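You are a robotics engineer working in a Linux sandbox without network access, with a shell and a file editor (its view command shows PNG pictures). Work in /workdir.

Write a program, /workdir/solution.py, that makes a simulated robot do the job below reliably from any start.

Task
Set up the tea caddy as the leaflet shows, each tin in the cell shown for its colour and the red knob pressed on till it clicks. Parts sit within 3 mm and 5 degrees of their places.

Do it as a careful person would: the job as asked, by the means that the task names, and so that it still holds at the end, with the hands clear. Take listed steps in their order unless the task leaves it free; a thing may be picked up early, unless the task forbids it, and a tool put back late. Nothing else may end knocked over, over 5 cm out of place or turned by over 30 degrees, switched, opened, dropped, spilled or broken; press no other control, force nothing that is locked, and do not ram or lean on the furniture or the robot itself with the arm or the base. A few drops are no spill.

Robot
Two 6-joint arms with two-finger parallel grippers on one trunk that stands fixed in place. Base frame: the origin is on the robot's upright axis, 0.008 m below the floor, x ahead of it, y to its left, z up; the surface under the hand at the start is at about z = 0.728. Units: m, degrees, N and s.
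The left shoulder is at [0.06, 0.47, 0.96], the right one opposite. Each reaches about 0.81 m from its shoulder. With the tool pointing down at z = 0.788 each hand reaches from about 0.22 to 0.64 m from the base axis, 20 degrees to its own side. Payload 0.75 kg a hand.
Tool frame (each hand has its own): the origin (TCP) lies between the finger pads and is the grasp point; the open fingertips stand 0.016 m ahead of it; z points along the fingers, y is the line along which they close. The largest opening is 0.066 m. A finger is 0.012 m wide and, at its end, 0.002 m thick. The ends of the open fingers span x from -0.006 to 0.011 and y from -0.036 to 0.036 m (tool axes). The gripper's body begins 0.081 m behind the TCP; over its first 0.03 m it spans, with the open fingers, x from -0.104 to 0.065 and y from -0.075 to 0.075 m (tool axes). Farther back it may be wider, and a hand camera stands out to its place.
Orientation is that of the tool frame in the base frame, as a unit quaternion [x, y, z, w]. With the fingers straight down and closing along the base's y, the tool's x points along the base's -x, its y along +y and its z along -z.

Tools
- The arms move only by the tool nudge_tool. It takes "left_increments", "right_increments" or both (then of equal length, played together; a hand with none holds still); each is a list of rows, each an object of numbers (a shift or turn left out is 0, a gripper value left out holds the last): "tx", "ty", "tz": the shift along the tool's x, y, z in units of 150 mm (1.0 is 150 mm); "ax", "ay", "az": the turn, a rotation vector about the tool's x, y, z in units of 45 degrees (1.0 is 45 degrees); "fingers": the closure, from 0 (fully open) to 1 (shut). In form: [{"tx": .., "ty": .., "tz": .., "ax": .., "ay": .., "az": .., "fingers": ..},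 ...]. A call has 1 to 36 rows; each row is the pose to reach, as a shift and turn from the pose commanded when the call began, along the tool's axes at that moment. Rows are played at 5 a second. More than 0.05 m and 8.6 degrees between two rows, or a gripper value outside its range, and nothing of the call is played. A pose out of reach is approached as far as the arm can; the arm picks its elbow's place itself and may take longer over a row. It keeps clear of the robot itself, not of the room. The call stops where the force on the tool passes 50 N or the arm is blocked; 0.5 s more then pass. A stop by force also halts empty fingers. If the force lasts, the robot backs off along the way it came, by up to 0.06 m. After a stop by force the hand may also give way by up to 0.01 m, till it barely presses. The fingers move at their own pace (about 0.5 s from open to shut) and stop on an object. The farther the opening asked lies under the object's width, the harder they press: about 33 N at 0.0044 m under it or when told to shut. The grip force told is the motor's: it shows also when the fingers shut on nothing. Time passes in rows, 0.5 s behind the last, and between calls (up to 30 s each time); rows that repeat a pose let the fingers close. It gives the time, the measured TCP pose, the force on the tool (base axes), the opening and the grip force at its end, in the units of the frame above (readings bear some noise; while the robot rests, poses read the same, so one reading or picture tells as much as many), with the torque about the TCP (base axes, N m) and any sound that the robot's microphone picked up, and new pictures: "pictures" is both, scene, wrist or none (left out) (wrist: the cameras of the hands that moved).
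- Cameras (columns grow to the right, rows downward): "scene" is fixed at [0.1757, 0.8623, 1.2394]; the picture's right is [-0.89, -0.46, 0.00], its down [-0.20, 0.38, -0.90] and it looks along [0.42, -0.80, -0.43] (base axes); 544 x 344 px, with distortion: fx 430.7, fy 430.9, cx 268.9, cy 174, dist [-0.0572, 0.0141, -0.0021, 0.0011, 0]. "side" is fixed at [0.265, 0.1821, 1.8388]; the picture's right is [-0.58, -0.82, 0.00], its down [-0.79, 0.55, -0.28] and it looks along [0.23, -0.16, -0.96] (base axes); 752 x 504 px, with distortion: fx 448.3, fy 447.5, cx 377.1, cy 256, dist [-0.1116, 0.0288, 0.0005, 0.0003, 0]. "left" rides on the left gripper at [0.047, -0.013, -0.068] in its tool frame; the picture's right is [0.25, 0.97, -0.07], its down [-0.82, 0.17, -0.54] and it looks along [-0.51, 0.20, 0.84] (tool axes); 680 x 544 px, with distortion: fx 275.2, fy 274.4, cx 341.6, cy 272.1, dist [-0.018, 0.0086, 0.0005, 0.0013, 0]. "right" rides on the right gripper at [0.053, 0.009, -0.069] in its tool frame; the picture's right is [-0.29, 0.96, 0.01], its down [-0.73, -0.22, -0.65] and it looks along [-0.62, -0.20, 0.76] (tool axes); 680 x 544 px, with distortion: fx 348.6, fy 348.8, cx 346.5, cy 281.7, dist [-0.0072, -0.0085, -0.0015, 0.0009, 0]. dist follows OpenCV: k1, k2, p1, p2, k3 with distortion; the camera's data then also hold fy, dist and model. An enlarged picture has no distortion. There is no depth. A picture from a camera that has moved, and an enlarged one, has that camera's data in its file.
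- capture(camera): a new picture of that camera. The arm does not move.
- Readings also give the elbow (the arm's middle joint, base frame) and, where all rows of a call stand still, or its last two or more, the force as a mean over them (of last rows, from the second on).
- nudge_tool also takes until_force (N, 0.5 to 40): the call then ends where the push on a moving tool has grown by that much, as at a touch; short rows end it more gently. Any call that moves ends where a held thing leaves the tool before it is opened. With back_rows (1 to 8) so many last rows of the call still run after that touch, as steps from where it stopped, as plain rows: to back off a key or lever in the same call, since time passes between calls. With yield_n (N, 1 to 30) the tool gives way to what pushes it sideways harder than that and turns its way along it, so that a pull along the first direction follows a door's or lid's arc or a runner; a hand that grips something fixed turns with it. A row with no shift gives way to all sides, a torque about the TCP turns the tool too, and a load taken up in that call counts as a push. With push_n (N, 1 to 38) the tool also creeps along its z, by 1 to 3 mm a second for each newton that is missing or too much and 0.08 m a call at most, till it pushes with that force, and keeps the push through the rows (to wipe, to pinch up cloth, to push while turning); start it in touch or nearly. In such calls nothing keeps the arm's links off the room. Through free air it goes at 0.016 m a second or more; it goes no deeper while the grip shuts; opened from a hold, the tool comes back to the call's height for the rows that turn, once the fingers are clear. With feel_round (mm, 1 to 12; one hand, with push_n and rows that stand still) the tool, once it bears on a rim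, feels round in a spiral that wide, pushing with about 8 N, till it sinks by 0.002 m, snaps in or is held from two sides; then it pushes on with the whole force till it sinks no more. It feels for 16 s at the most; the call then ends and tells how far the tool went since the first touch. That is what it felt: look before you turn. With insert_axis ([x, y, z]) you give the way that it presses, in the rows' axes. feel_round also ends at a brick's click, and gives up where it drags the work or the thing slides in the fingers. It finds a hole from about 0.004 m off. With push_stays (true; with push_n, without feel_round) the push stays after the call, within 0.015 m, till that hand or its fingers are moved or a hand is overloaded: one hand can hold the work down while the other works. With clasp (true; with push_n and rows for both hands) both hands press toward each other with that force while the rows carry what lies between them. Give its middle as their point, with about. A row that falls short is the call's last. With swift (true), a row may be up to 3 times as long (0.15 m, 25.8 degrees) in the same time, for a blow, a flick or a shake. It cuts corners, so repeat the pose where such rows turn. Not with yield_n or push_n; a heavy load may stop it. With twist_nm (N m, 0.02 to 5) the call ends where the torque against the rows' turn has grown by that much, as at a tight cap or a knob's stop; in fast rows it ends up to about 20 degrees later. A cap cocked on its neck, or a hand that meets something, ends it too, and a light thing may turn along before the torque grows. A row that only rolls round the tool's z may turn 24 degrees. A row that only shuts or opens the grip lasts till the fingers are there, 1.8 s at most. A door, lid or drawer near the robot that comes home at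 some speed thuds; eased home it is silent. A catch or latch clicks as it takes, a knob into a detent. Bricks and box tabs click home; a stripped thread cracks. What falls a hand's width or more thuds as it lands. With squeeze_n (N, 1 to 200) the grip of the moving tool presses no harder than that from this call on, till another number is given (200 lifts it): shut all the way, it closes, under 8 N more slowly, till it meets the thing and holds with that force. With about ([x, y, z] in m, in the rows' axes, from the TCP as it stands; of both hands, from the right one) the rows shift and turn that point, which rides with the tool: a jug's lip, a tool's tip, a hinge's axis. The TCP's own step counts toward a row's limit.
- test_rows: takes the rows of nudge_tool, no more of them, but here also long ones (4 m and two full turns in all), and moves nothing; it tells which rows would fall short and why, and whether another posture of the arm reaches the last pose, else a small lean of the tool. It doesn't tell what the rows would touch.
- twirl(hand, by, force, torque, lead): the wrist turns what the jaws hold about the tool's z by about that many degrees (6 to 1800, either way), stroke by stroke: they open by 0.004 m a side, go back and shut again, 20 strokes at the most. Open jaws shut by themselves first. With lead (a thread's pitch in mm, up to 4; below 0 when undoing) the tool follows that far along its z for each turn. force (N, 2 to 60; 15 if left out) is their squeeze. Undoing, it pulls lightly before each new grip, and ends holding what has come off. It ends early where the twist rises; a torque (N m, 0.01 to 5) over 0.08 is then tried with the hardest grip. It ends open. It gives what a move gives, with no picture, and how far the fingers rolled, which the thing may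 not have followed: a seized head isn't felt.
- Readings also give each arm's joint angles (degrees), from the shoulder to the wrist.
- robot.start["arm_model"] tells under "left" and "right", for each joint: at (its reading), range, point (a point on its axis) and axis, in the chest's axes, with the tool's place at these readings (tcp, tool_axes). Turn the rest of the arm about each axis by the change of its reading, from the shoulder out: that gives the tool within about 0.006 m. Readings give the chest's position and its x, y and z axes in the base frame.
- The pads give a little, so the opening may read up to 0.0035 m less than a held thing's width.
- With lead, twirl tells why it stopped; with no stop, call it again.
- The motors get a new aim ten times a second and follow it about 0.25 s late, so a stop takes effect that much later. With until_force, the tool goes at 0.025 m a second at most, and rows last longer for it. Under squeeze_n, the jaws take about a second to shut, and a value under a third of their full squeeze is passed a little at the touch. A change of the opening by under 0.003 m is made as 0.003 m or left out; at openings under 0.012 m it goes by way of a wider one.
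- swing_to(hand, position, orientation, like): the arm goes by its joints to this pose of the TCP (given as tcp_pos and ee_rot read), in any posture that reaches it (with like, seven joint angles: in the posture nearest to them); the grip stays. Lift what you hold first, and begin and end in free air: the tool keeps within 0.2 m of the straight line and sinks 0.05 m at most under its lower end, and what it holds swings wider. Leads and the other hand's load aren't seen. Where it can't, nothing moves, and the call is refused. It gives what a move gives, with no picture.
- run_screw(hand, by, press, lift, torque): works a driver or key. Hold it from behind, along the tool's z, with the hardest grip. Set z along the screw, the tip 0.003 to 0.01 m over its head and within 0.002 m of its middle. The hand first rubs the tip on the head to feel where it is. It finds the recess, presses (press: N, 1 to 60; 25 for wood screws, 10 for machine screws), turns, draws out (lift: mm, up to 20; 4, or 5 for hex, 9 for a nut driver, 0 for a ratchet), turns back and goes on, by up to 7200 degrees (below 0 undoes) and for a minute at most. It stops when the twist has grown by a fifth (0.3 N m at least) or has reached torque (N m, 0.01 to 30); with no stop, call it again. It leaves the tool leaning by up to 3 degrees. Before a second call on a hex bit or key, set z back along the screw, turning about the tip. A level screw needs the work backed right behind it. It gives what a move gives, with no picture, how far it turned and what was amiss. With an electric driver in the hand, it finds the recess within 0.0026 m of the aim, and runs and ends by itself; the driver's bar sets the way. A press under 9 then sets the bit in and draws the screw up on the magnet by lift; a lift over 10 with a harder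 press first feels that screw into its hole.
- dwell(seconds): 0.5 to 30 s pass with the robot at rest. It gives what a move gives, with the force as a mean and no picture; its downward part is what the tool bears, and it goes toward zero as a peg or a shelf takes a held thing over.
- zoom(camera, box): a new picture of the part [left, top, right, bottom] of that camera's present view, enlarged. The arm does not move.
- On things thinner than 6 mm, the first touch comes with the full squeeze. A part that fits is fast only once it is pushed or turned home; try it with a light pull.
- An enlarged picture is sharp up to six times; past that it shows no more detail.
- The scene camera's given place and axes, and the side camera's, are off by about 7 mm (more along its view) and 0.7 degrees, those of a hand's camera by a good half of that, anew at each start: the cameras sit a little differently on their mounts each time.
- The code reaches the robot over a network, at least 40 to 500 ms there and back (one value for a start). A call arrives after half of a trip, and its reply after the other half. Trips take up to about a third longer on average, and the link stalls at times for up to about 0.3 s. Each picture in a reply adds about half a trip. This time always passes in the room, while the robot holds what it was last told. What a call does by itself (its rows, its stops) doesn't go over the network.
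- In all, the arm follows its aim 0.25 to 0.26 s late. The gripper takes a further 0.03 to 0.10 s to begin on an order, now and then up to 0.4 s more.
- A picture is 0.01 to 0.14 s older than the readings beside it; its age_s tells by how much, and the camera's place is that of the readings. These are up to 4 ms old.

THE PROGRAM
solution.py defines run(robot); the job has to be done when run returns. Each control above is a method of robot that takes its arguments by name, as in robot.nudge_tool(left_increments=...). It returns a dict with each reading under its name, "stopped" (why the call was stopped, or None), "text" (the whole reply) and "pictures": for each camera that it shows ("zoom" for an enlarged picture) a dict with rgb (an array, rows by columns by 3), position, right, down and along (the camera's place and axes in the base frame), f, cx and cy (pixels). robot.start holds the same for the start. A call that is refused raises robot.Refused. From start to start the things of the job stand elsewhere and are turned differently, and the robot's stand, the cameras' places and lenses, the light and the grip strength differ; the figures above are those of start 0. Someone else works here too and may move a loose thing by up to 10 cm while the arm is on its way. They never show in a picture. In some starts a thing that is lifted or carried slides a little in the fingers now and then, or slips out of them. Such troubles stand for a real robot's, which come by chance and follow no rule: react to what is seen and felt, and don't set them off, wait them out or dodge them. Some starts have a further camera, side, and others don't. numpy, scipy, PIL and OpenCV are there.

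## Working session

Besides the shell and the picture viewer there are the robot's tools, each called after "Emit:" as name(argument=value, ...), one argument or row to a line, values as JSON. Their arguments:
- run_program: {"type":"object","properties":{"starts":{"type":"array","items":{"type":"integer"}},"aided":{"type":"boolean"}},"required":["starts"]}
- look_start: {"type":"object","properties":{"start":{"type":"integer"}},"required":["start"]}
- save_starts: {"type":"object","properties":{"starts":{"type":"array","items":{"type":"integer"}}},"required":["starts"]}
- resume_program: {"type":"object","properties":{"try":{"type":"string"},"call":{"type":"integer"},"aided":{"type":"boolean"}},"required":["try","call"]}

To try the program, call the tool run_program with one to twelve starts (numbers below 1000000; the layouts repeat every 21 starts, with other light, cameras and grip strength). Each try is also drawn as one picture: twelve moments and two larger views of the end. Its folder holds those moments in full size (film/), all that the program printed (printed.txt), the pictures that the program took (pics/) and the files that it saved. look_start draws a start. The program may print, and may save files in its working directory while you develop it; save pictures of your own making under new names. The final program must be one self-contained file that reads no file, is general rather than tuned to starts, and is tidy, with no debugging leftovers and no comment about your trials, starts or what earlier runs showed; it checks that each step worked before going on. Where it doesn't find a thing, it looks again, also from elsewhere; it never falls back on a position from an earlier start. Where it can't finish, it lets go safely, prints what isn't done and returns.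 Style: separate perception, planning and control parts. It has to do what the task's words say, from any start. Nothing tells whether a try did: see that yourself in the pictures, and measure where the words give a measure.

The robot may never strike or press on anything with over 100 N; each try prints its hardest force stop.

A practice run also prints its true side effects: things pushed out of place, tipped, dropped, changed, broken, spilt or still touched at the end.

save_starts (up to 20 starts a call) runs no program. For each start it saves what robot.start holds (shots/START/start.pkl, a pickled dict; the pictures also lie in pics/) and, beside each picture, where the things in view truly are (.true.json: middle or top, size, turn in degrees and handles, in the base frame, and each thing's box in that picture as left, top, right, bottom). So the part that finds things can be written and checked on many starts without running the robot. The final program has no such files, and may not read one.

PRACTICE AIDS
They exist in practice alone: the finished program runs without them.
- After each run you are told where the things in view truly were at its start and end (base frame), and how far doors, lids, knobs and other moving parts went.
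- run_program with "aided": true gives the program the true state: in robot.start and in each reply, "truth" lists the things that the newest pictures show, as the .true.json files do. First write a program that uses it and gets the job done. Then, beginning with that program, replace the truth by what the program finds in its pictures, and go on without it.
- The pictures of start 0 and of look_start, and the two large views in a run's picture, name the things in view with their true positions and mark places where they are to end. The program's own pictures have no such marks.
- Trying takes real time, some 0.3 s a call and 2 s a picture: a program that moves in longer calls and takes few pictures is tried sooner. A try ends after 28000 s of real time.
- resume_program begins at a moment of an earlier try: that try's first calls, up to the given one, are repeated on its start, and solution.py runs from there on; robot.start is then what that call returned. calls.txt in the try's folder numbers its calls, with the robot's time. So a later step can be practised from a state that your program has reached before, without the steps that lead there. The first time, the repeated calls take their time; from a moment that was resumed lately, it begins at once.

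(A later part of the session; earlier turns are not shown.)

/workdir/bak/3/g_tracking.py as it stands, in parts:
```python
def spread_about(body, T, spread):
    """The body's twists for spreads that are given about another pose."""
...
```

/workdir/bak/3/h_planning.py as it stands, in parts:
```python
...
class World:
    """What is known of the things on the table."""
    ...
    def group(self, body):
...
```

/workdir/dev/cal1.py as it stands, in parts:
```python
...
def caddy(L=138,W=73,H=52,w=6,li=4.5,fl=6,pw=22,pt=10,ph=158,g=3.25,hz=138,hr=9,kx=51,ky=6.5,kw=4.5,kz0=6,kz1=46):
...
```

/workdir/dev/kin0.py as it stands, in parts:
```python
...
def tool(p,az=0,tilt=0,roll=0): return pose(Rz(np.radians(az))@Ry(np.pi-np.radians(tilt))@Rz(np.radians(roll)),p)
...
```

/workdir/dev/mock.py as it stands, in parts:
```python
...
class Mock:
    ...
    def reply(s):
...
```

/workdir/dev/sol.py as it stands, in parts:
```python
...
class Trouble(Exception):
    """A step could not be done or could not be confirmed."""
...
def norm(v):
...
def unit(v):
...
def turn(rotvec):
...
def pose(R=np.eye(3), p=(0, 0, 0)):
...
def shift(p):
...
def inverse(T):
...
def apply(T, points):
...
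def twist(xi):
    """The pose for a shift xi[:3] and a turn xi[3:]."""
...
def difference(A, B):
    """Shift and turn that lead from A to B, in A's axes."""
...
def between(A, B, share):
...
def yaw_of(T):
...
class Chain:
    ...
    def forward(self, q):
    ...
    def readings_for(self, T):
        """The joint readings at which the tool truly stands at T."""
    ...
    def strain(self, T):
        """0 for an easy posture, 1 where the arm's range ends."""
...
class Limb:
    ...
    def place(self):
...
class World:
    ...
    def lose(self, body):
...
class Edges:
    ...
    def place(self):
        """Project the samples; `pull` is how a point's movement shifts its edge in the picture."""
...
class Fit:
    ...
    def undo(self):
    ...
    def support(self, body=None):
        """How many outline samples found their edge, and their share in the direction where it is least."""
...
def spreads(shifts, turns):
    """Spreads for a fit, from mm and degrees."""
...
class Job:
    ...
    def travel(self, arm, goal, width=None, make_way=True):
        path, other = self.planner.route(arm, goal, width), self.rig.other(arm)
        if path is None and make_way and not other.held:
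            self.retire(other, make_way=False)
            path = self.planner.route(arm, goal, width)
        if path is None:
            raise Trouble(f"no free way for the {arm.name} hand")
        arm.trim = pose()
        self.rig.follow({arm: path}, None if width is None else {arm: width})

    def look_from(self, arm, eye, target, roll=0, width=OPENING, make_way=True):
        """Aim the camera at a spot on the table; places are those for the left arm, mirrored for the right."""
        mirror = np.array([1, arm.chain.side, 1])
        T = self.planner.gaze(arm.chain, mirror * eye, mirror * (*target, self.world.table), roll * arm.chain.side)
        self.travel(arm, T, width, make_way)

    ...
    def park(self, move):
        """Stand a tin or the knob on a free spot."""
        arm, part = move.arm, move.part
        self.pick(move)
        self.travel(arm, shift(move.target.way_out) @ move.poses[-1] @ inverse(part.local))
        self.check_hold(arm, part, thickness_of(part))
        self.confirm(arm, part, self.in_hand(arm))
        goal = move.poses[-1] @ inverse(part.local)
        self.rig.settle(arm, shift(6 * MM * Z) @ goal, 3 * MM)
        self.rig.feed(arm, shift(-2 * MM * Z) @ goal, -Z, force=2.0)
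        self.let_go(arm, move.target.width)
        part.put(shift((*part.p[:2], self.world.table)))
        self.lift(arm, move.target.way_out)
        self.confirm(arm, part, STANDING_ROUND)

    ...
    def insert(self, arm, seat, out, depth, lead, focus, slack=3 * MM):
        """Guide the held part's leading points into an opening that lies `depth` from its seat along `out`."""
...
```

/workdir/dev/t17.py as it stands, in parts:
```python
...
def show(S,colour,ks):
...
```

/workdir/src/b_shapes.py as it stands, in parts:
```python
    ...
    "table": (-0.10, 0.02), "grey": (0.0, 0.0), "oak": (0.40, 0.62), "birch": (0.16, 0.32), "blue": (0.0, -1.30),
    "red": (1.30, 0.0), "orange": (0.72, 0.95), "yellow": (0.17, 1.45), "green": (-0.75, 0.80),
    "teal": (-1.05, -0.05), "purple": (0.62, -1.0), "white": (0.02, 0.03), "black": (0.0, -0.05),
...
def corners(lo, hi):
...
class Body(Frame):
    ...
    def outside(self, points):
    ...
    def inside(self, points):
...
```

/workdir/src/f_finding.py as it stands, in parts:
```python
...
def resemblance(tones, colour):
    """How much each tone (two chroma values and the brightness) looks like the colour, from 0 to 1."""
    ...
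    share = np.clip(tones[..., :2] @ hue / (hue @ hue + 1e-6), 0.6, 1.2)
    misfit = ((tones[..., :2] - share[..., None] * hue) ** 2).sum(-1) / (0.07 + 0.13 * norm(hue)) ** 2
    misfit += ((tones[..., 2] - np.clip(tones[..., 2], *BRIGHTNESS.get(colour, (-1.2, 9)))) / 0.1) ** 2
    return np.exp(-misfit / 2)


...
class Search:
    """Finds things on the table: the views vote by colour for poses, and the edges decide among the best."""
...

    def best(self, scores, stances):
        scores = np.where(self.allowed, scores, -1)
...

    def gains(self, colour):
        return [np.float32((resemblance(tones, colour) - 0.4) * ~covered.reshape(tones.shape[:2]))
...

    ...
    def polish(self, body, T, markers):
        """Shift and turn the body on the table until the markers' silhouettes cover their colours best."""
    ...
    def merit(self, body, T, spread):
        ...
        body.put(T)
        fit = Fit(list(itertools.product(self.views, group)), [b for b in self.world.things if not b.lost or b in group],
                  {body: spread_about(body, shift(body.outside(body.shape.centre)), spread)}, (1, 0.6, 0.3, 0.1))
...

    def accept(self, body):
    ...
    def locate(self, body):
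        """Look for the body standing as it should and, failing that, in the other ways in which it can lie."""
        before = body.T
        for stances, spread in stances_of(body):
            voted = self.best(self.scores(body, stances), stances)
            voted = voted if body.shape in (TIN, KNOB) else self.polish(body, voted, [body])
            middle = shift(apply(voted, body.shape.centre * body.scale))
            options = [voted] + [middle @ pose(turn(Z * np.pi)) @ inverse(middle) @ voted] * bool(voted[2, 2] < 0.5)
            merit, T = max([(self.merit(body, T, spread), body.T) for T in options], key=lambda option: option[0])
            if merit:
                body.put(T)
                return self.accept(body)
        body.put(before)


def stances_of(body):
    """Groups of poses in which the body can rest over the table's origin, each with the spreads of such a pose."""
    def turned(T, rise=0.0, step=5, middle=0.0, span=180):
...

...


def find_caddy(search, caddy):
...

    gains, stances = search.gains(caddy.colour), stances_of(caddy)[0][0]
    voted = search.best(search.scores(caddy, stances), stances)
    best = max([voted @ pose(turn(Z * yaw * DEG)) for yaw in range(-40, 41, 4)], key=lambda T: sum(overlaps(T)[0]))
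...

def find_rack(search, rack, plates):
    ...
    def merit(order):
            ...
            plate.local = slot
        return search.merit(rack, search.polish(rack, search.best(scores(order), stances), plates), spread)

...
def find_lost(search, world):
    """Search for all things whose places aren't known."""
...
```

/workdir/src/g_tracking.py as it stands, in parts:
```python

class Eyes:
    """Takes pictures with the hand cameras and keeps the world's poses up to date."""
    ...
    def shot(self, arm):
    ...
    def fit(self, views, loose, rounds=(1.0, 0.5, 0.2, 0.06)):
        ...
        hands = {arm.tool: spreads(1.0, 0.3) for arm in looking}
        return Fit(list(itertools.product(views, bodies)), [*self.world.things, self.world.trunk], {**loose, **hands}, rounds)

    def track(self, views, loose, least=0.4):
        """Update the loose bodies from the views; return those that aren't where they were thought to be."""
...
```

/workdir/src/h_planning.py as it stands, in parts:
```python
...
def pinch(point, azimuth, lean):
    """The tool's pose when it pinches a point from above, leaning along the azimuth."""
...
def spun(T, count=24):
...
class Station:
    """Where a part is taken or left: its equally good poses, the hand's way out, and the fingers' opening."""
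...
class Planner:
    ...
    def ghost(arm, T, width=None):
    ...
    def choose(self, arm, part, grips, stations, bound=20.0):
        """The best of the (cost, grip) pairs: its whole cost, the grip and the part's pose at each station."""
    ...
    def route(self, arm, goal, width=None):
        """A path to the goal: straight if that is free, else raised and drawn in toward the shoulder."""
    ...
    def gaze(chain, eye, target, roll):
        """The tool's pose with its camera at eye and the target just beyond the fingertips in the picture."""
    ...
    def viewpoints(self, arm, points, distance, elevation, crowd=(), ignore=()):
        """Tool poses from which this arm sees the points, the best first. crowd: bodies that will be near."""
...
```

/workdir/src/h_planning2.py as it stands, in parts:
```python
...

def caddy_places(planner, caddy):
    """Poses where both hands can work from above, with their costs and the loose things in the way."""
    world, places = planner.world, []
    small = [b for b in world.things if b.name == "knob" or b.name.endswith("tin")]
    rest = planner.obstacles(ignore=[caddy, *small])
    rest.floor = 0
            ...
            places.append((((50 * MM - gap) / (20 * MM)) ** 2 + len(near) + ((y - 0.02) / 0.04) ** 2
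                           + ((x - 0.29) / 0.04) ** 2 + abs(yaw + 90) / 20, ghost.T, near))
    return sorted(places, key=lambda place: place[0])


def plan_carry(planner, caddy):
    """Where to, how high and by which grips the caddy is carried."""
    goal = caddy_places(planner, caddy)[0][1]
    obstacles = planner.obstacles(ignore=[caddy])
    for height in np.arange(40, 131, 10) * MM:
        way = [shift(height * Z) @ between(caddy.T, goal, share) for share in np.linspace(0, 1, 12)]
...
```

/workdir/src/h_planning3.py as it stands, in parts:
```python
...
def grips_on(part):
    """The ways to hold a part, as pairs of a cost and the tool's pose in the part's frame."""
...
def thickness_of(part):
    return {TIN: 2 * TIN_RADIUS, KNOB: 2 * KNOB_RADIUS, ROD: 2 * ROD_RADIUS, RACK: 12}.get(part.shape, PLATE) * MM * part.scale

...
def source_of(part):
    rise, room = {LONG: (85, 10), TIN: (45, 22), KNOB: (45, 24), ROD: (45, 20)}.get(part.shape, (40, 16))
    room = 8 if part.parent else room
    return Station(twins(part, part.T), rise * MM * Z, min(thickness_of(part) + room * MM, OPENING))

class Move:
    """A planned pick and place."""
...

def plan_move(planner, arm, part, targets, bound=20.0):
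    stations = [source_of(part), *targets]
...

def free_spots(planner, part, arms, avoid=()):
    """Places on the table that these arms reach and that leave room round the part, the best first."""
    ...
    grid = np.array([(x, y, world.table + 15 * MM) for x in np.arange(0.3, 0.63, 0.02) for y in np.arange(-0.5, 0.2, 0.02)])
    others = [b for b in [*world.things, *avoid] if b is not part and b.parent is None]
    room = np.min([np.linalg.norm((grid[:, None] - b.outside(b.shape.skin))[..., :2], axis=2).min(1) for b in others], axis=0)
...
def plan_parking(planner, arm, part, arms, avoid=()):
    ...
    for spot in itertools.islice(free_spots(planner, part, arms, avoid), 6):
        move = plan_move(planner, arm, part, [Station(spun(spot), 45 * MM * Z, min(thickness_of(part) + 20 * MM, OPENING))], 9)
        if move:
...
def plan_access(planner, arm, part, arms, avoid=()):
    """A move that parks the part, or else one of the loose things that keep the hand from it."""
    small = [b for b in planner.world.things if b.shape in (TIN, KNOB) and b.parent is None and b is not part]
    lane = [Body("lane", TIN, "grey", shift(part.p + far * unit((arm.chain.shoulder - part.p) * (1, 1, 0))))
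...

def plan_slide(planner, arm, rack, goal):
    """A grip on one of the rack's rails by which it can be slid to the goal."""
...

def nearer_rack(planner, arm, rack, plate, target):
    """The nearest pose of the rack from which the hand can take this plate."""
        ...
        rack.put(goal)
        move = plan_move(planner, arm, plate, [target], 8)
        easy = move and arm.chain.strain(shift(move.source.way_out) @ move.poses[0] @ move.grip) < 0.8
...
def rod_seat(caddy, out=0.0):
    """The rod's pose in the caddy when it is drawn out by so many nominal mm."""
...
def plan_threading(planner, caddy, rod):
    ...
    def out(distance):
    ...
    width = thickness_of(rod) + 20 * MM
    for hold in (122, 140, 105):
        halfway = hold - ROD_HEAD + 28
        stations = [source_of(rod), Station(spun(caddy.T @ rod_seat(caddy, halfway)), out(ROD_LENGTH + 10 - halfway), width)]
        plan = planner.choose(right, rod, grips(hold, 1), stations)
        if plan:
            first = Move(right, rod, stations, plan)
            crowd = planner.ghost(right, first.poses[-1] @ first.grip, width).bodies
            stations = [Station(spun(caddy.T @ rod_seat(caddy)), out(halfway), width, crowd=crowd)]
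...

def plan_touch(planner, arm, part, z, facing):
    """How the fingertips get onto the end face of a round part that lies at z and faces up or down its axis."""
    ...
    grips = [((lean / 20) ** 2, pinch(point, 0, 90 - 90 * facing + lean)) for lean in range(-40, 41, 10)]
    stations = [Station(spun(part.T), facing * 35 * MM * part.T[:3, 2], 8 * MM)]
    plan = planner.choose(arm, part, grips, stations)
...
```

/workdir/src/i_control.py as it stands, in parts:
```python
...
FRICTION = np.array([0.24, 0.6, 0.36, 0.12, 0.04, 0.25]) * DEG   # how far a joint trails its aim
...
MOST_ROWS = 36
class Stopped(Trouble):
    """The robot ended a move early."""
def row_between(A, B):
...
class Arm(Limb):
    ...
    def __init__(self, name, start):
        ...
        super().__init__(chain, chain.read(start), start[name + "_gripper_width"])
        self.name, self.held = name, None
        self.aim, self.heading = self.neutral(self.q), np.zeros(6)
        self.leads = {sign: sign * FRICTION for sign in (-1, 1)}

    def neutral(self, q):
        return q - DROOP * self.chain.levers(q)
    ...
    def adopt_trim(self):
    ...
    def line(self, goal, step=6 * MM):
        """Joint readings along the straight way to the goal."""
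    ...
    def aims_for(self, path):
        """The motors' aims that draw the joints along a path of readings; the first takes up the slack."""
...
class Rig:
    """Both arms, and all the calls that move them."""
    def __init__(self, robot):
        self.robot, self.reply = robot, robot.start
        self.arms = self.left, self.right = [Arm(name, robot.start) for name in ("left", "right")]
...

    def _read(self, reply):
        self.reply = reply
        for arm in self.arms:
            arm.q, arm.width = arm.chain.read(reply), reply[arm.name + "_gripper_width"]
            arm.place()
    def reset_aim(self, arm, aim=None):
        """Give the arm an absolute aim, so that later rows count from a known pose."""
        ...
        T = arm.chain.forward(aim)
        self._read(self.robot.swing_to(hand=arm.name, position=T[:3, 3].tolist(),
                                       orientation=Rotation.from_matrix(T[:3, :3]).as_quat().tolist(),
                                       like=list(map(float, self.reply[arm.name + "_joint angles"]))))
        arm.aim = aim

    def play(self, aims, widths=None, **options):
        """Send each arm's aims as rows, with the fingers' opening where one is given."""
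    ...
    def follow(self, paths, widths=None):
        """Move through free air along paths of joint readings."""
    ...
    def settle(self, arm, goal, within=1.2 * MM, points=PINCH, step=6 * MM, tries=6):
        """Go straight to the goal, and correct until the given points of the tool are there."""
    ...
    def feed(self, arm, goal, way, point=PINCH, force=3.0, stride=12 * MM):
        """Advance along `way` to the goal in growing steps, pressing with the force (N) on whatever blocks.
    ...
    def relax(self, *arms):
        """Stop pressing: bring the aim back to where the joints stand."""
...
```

View /workdir/v/a.jpg

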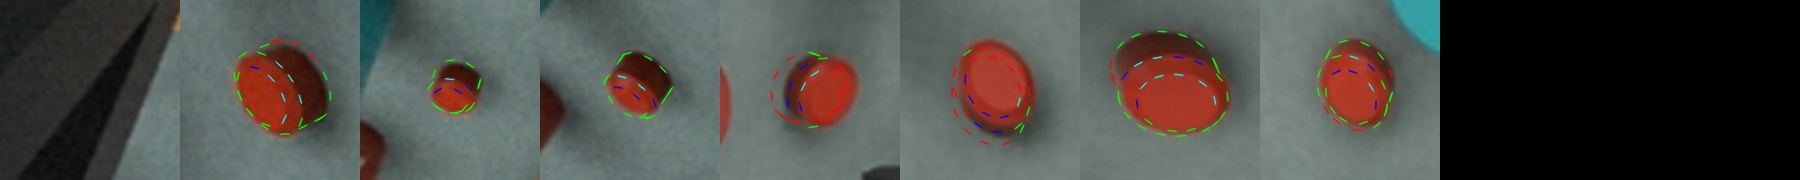

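```bash
cd /workdir && python3 - <<'E'
from dev.ed import *
sub('src/b_shapes.py','"red": (1.30, 0.0)','"red": (1.25, 0.15)')
f='src/f_finding.py'
sub(f,'0.07 + 0.13 * norm(hue)','0.07 + 0.16 * norm(hue)')
cut(f,'    def best(self','    def gains','''    def peaks(self, scores, stances, count=3):
        """The poses with the highest scores, some way apart."""
        scores = np.where(self.allowed, scores, -1)
        for _ in range(count):
            k, *cell = np.unravel_index(np.argmax(scores), scores.shape)
            spot = self.grid[tuple(cell)]
            yield shift((*spot, self.world.table)) @ stances[k]
            scores[:, np.linalg.norm(self.grid - spot, axis=-1) < 30 * MM] = -1
            if scores.max() < 0.12:
                return

''')
cut(f,'        before = body.T\n','def stances_of','''        before = body.T
        for stances, spread in stances_of(body):
            scores = self.scores(body, stances) * self.allowed
            for voted in self.peaks(scores, stances) if scores.max() > 0.1 else ():
                voted = voted if body.shape in (TIN, KNOB) else self.polish(body, voted, [body])
                middle = shift(apply(voted, body.shape.centre * body.scale))
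                options = [voted] + [middle @ pose(turn(Z * np.pi)) @ inverse(middle) @ voted] * bool(voted[2, 2] < 0.5)
                merit, T = max([(self.merit(body, T, spread), body.T) for T in options], key=lambda option: option[0])
                if merit:
                    body.put(T)
                    return self.accept(body)
        body.put(before)


''')
sub(f,'search.best(search.scores(caddy, stances), stances)','next(search.peaks(search.scores(caddy, stances), stances))')
sub(f,'search.best(scores(order), stances)','next(search.peaks(scores(order), stances))')

# ---- tracking
f='src/g_tracking.py'
sub(f,'[*self.world.things, self.world.trunk]','[*self.world.known, self.world.trunk]')
cut(f,'    def track(self',None,'''    def track(self, views, loose, optional=()):
        """Update the loose bodies from the views; all but the optional ones have to show."""
        for wider in (1, 3):
            fit = self.fit(views, {body: wider * spread for body, spread in loose.items()})
            unseen = [body for body in loose if body not in optional and (fit.support(body)[0] < 8 or fit.support(body)[1] < 0.4)]
            if not unseen:
                break
            fit.undo()
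        else:
            raise Unseen(unseen[0])
        for arm in self.arms:
            arm.adopt_trim()

    def gone(self, views, bodies, update=False):
        """Those of the bodies that these views should show, but don't."""
        missing = []
        for body in bodies:
            middle = shift(body.outside(body.shape.centre))
            turns = (0.1, 0.1, 0) if body.shape in (TIN, KNOB) else (0.1, 0.1, 2)
            fit = Fit(list(itertools.product(views, self.world.group(body))), [*self.world.known, self.world.trunk],
                      {body: spread_about(body, middle, spreads((4, 4, 0.7), turns))})
            if sum(edges.outline.sum() for edges in fit.edges) > 14 and fit.support()[1] < 0.33:
                missing.append(body)
            if not update or body in missing:
                fit.undo()
        return missing
''')
sub(f,'class Eyes:','''class Unseen(Trouble):
    """A thing isn't where it was thought to be."""

    def __init__(self, body):
        super().__init__(f"the {body.name} isn't where it was expected")
        self.body = body


class Eyes:''')

# ---- planning
f='src/h_planning.py'
sub(f,'self.world.things','self.world.known',0)
f='src/h_planning2.py'
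sub(f,'''    world, places = planner.world, []
    small = [b for b in world.things if b.name == "knob" or b.name.endswith("tin")]
''','''    world, small, places = planner.world, planner.world.small, []
''')
sub(f,'''    return sorted(places, key=lambda place: place[0])
''','''    if not places:
        raise Trouble("there is no room for the caddy")
    return min(places, key=lambda place: place[0])[1]
''')
sub(f,'''def caddy_places(planner, caddy):
    """Poses where both hands can work from above, with their costs and the loose things in the way."""''','''def work_place(planner, caddy):
    """A pose of the caddy in which both hands can work on it from above."""''')
sub(f,', ghost.T, near))',', ghost.T))')
sub(f,'''def plan_carry(planner, caddy):
    """Where to, how high and by which grips the caddy is carried."""
    goal = caddy_places(planner, caddy)[0][1]
    obstacles = planner.obstacles(ignore=[caddy])
    for height in np.arange(40, 131, 10) * MM:''','''def plan_carry(planner, caddy, goal):
    """How high and by which grips the caddy is carried."""
    obstacles = planner.obstacles(ignore=planner.world.group(caddy))
    for height in np.arange(25, 131, 10) * MM:''')
f='src/h_planning3.py'
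sub(f,'''    rise, room = {LONG: (85, 10), TIN: (45, 22), KNOB: (45, 24), ROD: (45, 20)}.get(part.shape, (40, 16))
    room = 8 if part.parent else room
''','''    rise, room = {LONG: (85, 8), TIN: (45, 22), KNOB: (45, 24), ROD: (45, 20)}.get(part.shape, (40, 8))
    if part.parent is not None and part.parent.shape is CADDY:
        rise, room = 65, 8
''')
cut(f,'def plan_move','def free_spots','''def plan_move(planner, arm, part, target, bound=20.0, grips=None):
    """A move of the part to the target; a part that is in the hand keeps its grip."""
    if arm.held is part:
        stations, grips = [target], [(0, inverse(part.local))]
    else:
        stations, grips = [source_of(part), target], grips or grips_on(part)
    plan = planner.choose(arm, part, grips, stations, bound)
    return plan and Move(arm, part, stations, plan)


''')
sub(f,'[*world.things, *avoid]','[*world.known, *avoid]')
sub(f,'[Station(spun(spot), 45 * MM * Z, min(thickness_of(part) + 20 * MM, OPENING))]','Station(spun(spot), 45 * MM * Z, min(thickness_of(part) + 20 * MM, OPENING))')
sub(f,'[b for b in planner.world.things if b.shape in (TIN, KNOB) and b.parent is None and b is not part]','[b for b in planner.world.small if b is not part and not arm.held]')
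cut(f,'def plan_slide','def nearer_rack','''def plan_slide(planner, arm, body, goal):
    """A grip on a rail of the rack or a wall of the caddy by which it can be slid to the goal."""
    if body.shape is RACK:
        holds, azimuths = itertools.product((-35, 35), (-60, -20, 20, 60), [16]), (90, 270)
    else:
        holds, azimuths = itertools.product((-97, -32, 32, 97), (5 - WIDTH, WIDTH - 5), [RIM - 14]), (0, 180)
        holds = [hold for hold in holds if hold[1] < 0 or abs(hold[0]) > 70]
    grips = [((lean / 35) ** 2 + norm(hold[:2]) / 40, pinch(np.array(hold) * MM * body.scale, azimuth, lean))
             for hold in holds for azimuth in azimuths for lean in range(-56, 57, 8)]
    stations = [Station([body.T], 45 * MM * Z, 30 * MM), Station([goal], 45 * MM * Z, 30 * MM, planner.world.group(body))]
    plan = planner.choose(arm, body, grips, stations)
    if plan is None:
        raise Trouble(f"no grip on the {body.name}")
    return Move(arm, body, stations, plan)


''')
sub(f,'RACK: 12}','RACK: 12, CADDY: 10}')
sub(f,'plate, [target], 8)','plate, target, 8)')
sub(f,'''        stations = [source_of(rod), Station(spun(caddy.T @ rod_seat(caddy, halfway)), out(ROD_LENGTH + 10 - halfway), width)]
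        plan = planner.choose(right, rod, grips(hold, 1), stations)
        if plan:
            first = Move(right, rod, stations, plan)
''','''        target = Station(spun(caddy.T @ rod_seat(caddy, halfway)), out(ROD_LENGTH + 10 - halfway), width)
        first = plan_move(planner, right, rod, target, grips=grips(hold, 1))
        if first:
''')
sub(f,'for hold in (122, 140, 105):','for hold in [rod.inside(apply(right.tool.T, PINCH))[2] / MM] if right.held else (122, 140, 105):')
sub(f,'def plan_touch','''def pressing_room():
    """A pressing hand's aim lies nearer to the trunk than the hand, and the robot keeps that aim off its trunk."""
    return [Body("trunk", TRUNK, "grey", shift(35 * MM * X))]


def plan_touch''')
sub(f,'part.T[:3, 2], 8 * MM)]','part.T[:3, 2], 8 * MM, crowd=pressing_room())]')

# ---- control
f='src/i_control.py'
sub(f,'self.name, self.held = name, None','self.name, self.held, self.exit = name, None, None')
sub(f,'''        self.reply = reply
''','''        self.reply = reply
        self.clicks += "click" in reply["text"].lower()
''')
sub(f,'self.robot, self.reply = robot, robot.start','self.robot, self.reply, self.clicks = robot, robot.start, 0')
sub(f,'''    def _read(self, reply):
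        self.reply = reply
''','''    def _call(self, control, **arguments):
        try:
            self.reply = reply = control(**arguments)
        except self.robot.Refused as refusal:
            raise Stopped(str(refusal)) from refusal
''')
cut(f,'        self._read(self.robot.swing_to','        arm.aim = aim\n','''        self._call(self.robot.swing_to, hand=arm.name, position=T[:3, 3].tolist(),
                   orientation=Rotation.from_matrix(T[:3, :3]).as_quat().tolist(),
                   like=list(map(float, self.reply[arm.name + "_joint angles"])))
''')
cut(f,'    def play(self','            why = ','''    def play(self, aims, widths=None):
        """Send each arm's aims as rows, with the fingers' opening where one is given."""
        count = max(map(len, aims.values()))
        for first in range(0, count, MOST_ROWS):
            rows, ends = {}, {}
            for arm, path in aims.items():
                part = [path[min(k, len(path) - 1)] for k in range(first, min(first + MOST_ROWS, count))]
                grip = {"fingers": float(np.clip(1 - widths[arm] / OPENING, 0, 1))} if arm in (widths or {}) else {}
                origin, ends[arm] = arm.chain.forward(arm.aim), part[-1]
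                rows[arm.name + "_increments"] = [{**row_between(origin, arm.chain.forward(q)), **grip} for q in part]
            self._call(self.robot.nudge_tool, **rows)
            for arm, aim in ends.items():
                arm.aim = aim
''')
E
cat > src/j_skills.py <<'E'


# =============================================================================
# Skills: looking, taking and leaving, each checked as it goes
# =============================================================================

# How far things may be off from where they are thought to be.
STANDING = spreads((3, 3, 1), (0.3, 0.3, 1))
STANDING_ROUND = spreads((3, 3, 1), (0.3, 0.3, 0))
LYING_ROUND = spreads(3, (1, 1, 0))
SLOTTED = spreads((2.5, 1.5, 1.5), (1.5, 0.5, 1))
IN_HAND = spreads((2, 0.4, 2), (1.2, 2.5, 1))
SEATED = spreads((0.8, 0.6, 2.5), (0.5, 1.5, 0.4))
IN_CELL = spreads((2, 2, 0.5), (0.2, 0.2, 0))
THREADED = spreads((0.4, 0.4, 3), (0.08, 0.08, 0))
PUSHED = spreads((2, 2, 0.2), (0.02, 0.02, 0.8))


def resting_spread(part):
    if isinstance(part.shape, Turned):
        return STANDING_ROUND if part.T[2, 2] > 0.9 else LYING_ROUND
    return STANDING if part.parent is None else SLOTTED


class Skills:
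    def __init__(self, robot):
        self.rig, self.world = Rig(robot), World()
        self.left, self.right = self.arms = self.rig.arms
        self.eyes = Eyes(robot, self.world, self.arms)
        self.planner = Planner(self.world, self.arms)

    # ---- moving about ----

    def move_by(self, arm, way):
        self.rig.follow({arm: arm.line(shift(way) @ arm.tool.T, 8 * MM)})

    def withdraw(self, arm):
        """Leave the work by the way that the hand came in."""
        if arm.exit:
            (direction, point), arm.exit = arm.exit, None
            distance = (point - arm.tool.p) @ direction
            while distance > 3 * MM and arm.chain.strain(shift(distance * direction) @ arm.tool.T) > 1.2:
                distance -= 5 * MM
            if distance > 3 * MM:
                self.move_by(arm, distance * direction)

    def travel(self, arm, goal, width=None, make_way=True):
        self.withdraw(arm)
        path, other = self.planner.route(arm, goal, width), self.rig.other(arm)
        if path is None and make_way and not other.held:
            self.retire(other, make_way=False)
            path = self.planner.route(arm, goal, width)
        if path is None:
            raise Trouble(f"no free way for the {arm.name} hand")
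        arm.trim = pose()
        self.rig.follow({arm: path}, None if width is None else {arm: width})

    def hover(self, arm, T, way_out, width=None):
        """Travel to where the straight way in to the tool pose T begins."""
        self.travel(arm, shift(way_out) @ T, width)
        arm.exit = unit(way_out), T[:3, 3] + way_out

    def look_from(self, arm, eye, target, roll=0, width=OPENING, make_way=True):
        """Aim the camera at a spot on the table; places are those for the left arm, mirrored for the right."""
        mirror = np.array([1, arm.chain.side, 1])
        T = self.planner.gaze(arm.chain, mirror * eye, mirror * (*target, self.world.table), roll * arm.chain.side)
        self.travel(arm, T, width, make_way)

    def retire(self, arm, make_way=True):
        self.look_from(arm, (0.30, 0.36, 1.13), (0.42, 0.25), 0, None, make_way)

    # ---- keeping track of things ----

    def watch(self, arm, points, distance=0.24, elevation=35, crowd=(), ignore=(), away_from=()):
        """Put the arm's camera where it sees the points, and not near any of the places away_from."""
        poses = (T for T in self.planner.viewpoints(arm, points, distance, elevation, crowd, ignore)
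                 if all(norm((T @ arm.chain.mount)[:3, 3] - eye) > 0.13 for eye in away_from))
        for T in itertools.islice(poses, 12):
            if self.planner.route(arm, T, OPENING) is not None:
                self.travel(arm, T, OPENING)
                return True
        return False

    def review(self, spot):
        """Look at all that is near a spot from several sides, and search for what has gone from its place."""
        world, views = self.world, []
        spot = np.array([*spot[:2], world.table])
        points = spot + corners((-0.05, -0.05, 0.09), (0.05, 0.05, 0.12))
        free = sorted((arm for arm in self.arms if not arm.held), key=lambda arm: norm(arm.chain.shoulder - spot))
        for reach, arm in zip((0.17, 0.3, 0.5), itertools.cycle(free)):
            if len(free) == 2:
                self.retire(self.rig.other(arm))
            for _ in range(3):
                if self.watch(arm, points, 0.3, 58, self.rig.other(arm).bodies, away_from=[view.camera.p for view in views]):
                    views.append(self.eyes.shot(arm).view)
            near = [b for b in world.known if b.parent is None and b is not world.rest and b.distance(spot[None])[0] < 0.15]
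            for body in self.eyes.gone(views, near, update=True):
                world.lose(body)
            if views and world.missing:
                find_lost(Search(views, world, spot, (reach, reach)), world)
            if views and not world.missing:
                return
        if world.missing:
            raise Trouble(f"the {world.missing[0].name} can't be found")

    def in_hand(self, arm):
        return spread_about(arm.held, arm.tool.T @ shift(PINCH), IN_HAND)

    def check_hold(self, arm):
        """The fingers' opening tells whether the part is between them."""
        part = arm.held
        if not arm.grips(thickness_of(part)):
            arm.held = None
            self.world.lose(part)
            raise Unseen(part)

    # ---- taking and leaving parts ----

    def reach_for(self, arm, part, grip, station, spread):
        self.hover(arm, part.T @ grip, station.way_out, station.width)
        views = self.eyes.views(arm)
        self.eyes.track(views, {part: spread})
        self.rig.settle(arm, shift(station.way_out) @ part.T @ grip, 3 * MM)
        self.rig.settle(arm, part.T @ grip, 2 * MM)
        self.eyes.track(self.eyes.views(arm), {part: 0.4 * spread})
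        self.rig.settle(arm, part.T @ grip, 1.2 * MM)

    def take(self, arm, part, grip):
        self.rig.grip({arm: 0})
        if not arm.grips(thickness_of(part)):
            self.let_go(arm, min(arm.width + 8 * MM, OPENING))
            raise Unseen(part)
        off = difference(pose(), inverse(arm.tool.T) @ part.T @ grip) * (1, 0, 1, 0, 1, 0)
        part.put(arm.tool.T @ twist(off) @ inverse(grip), arm.tool)
        arm.held = part

    def let_go(self, arm, width, onto=None):
        if arm.held:
            self.rig.relax(arm)
            arm.held.put(arm.held.T, onto)
        arm.held = None
        self.rig.grip({arm: width})
        self.rig.reset_aim(arm, arm.aim)

    def pick(self, move):
        arm, part = move.arm, move.part
        if arm.held is not part:
            part.put(move.poses[0], part.parent)
            self.reach_for(arm, part, move.grip, move.source, resting_spread(part))
            self.take(arm, part, move.grip)

    def fetch(self, move):
        """Take the part, unless it is in the hand, and hold it where its way in begins."""
        arm = move.arm
        self.pick(move)
        self.withdraw(arm)
        self.check_hold(arm)
        self.hover(arm, move.poses[-1] @ inverse(move.part.local), move.target.way_out)
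        self.check_hold(arm)

    def park(self, move):
        """Stand a tin or the knob on a free spot."""
        arm, part = move.arm, move.part
        self.fetch(move)
        self.eyes.track(self.eyes.views(arm), {part: self.in_hand(arm)}, [part])
        goal = move.poses[-1] @ inverse(part.local)
        self.rig.settle(arm, shift(6 * MM * Z) @ goal, 3 * MM)
        self.rig.feed(arm, shift(-2 * MM * Z) @ goal, -Z, force=2.0)
        self.let_go(arm, move.target.width)
        part.put(shift((*part.p[:2], self.world.table)))
        self.withdraw(arm)
        self.eyes.track(self.eyes.views(arm), {part: STANDING_ROUND})

    def slide(self, arm, body, goal):
        """Draw the rack or the caddy over the table."""
        move, height = plan_slide(self.planner, arm, body, goal), body.p[2]
        self.pick(move)
        try:
            self.rig.play({arm: arm.aims_for(arm.line(goal @ inverse(body.local), 3 * MM))})
        finally:
            self.let_go(arm, move.target.width)
            body.put(pose(turn(Z * yaw_of(body.T)), (*body.p[:2], height)))
        self.withdraw(arm)
        self.eyes.track(self.eyes.views(arm), {body: 2 * STANDING})

    def carry(self, caddy, goal):
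        """Both hands take the caddy by its posts."""
        rig = self.rig
        height, grips = plan_carry(self.planner, caddy, goal)
        for arm, (grip, station, _) in grips.items():
            self.reach_for(arm, caddy, grip, station, STANDING)
        rig.grip({arm: 0 for arm in self.arms})
        holds = {arm: inverse(caddy.T) @ arm.tool.T for arm in self.arms}

        def held():
            return [arm for arm, (_, _, thickness) in grips.items() if arm.grips(thickness)]

        try:
            for T in [shift(height * Z) @ caddy.T] * 2 + [shift(height * Z) @ goal, shift(8 * MM * Z) @ goal]:
                if len(held()) < 2:
                    raise Unseen(caddy)
                rows = int(max(norm(T[:3, 3] - caddy.p) / (12 * MM), norm(difference(T, caddy.T)[3:]) / (3 * DEG))) + 1
                rig.follow({arm: [arm.chain.readings_for(between(caddy.T, T, k / rows) @ hold @ inverse(arm.trim))
                                  for k in range(1, rows + 1)] for arm, hold in holds.items()})
                caddy.put(T)
        finally:
            caddy.put(shift((self.world.table - caddy.p[2]) * Z) @ caddy.T)
            for arm in self.arms:
                arm.forget_leads()
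            if held():
                rig.play({arm: arm.aims_for(arm.line(shift(-2 * MM * Z) @ caddy.T @ holds[arm], 3 * MM)) for arm in held()})
            for arm, (_, station, _) in grips.items():
                self.let_go(arm, station.width)
                arm.exit = Z, arm.tool.p + station.way_out
                self.withdraw(arm)
        self.eyes.track(self.eyes.views(self.left) + self.eyes.views(self.right), {caddy: STANDING})
E
python3 - <<'E'
import sys; sys.path.insert(0,'/workdir')
from dev.ed import *
f='src/i_control.py'
sub(f,'''        self.leads = {sign: sign * FRICTION for sign in (-1, 1)}

''','''        self.forget_leads()

    def forget_leads(self):
        self.leads = {sign: sign * FRICTION for sign in (-1, 1)}

    def grips(self, thickness):
        return max(thickness - 5 * MM, 1.2 * MM) < self.width < thickness + 4 * MM

''')
E
grep -h " w " runs/020_start7/log.txt | grep -A1 -E "\. grip" | awk '{for(i=1;i<=NF;i++) if($i=="w") printf "%s ", $(i+1)}' | fold -w 200 | head -5; grep -B2 -A12 PRESS runs/024_start7/log.txt | cut -c1-150 | tail -32
```

```text
8.8 8.8 8.8 33.0 33.0 33.0 33.0 3.5 3.5 12.5 12.5 3.5 3.5 12.5 12.5 3.5 3.5 12.5 12.5 3.5 3.5 12.5 12.5 3.5 3.5 12.5 12.5 43.6 43.6 52.1 52.1 43.6 43.6 52.6 52.6 43.3 43.3 52.1 52.1 42.9 42.9 712 986s    . ease r 4 [274.8 -137.6 833.9] over [0.2 2.3 1.3] w 7.7 F [-1.1 -1.4 -0.2]
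712 986s PRESS 0 [-0.5 5.8 -0.3] [0.1 1.5 -0.3] ]
714 987s    . ease l 2 [272.8 200.1 839.1] over [-0.3 -2.5 2.3] w 24.6 F [-1.5 0.6 1.4]
714 987s    . ease r 2 [272.6 -135.2 833.6] over [-1.2 3.7 2.4] w 7.7 F [-0.8 -4.1 -0.3]
714 987s PRESS 2 [-2.2 2.1 0.4] [-2.1 3.9 -0.6] ]
716 988s    . ease l 2 [272.8 198.3 839.4] over [-1.9 -3.3 2.8] w 24.6 F [-1.4 1.6 0.2]
716 988s    . ease r 2 [272.6 -135.0 833.6] over [-3.5 6.4 3.4] w 7.7 F [-1.4 -8.9 1.4]
716 988s PRESS 4 [-2.3 0.3 0.8] [-2.1 4.0 -0.7] ]
718 990s    . ease l 2 [273.1 198.3 839.4] over [-5.1 -7.2 4.2] w 24.6 F [-1.1 8.2 -0.4]
718 990s    . ease r 2 [272.5 -134.9 833.6] over [-7.3 10.2 4.7] w 7.7 F [-2.0 -13.9 -0.3]
718 990s PRESS 7 [-2.0 0.3 0.8] [-2.1 4.2 -0.7] ]
720 991s    . ease l 2 [272.7 198.2 839.5] over [-8.2 -10.8 5.4] w 24.6 F [0.6 13.2 -1.3]
720 991s    . ease r 2 [272.4 -134.8 833.6] over [-11.7 13.7 5.7] w 7.7 F [-1.3 -17.6 -1.3]
720 991s PRESS 10 [-2.4 0.2 0.8] [-2.3 4.2 -0.7] ]
722 992s    . ease l 3 [272.6 198.2 839.4] over [-12.9 -15.5 7.0] w 24.6 F [0.9 21.8 -1.2]
722 992s    . ease r 3 [271.5 -134.2 833.8] over [-17.0 17.7 6.8] w 7.7 F [1.1 -25.1 -0.5]
722 992s PRESS 14 [-2.5 0.2 0.8] [-3.1 4.8 -0.5] p
724 994s    . ease l 3 [272.6 198.2 839.4] over [-17.8 -20.3 8.7] w 24.6 F [-0.4 27.5 -0.9]
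724 994s    . ease r 3 [271.0 -134.2 833.7] over [-22.7 22.2 8.3] w 7.7 F [-0.5 -29.9 0.3]
724 994s PRESS 18 [-2.5 0.2 0.7] [-3.6 4.9 -0.6] ]
728 997s Traceback (most recent call last):
  File "/workdir/dev/live.py", line 40, in run
    steps[k](); job.rig._read(P.dwell(seconds=.5)); checkpoint(job,k+1)
    ~~~~~~~~^^
  File "/workdir/dev/hooks.py", line 27, in g
    r=f(self,*a,**k)
  File "/workdir/dev/sol.py", line 1677, in fit_knob
    self.press_knob(seat)
    ~~~~~~~~~~~~~~~^^^^^^
  File "/workdir/dev/live.py", line 31, in press_knob
    rig.ease({left:left.pressing_aim(-F*ax,q=qs[left]),right:right.pressing_aim(F*ax,q=qs[right])})
    ~~~~~~~~^^^^^^^^^^^^^^^^^^^^^^^^^^^^^^^^^^^^^^^^^^^^^^^^^^^^^^^^^^^^^^^^^^^^^^^^^^^^^^^^^^^^^^^
```

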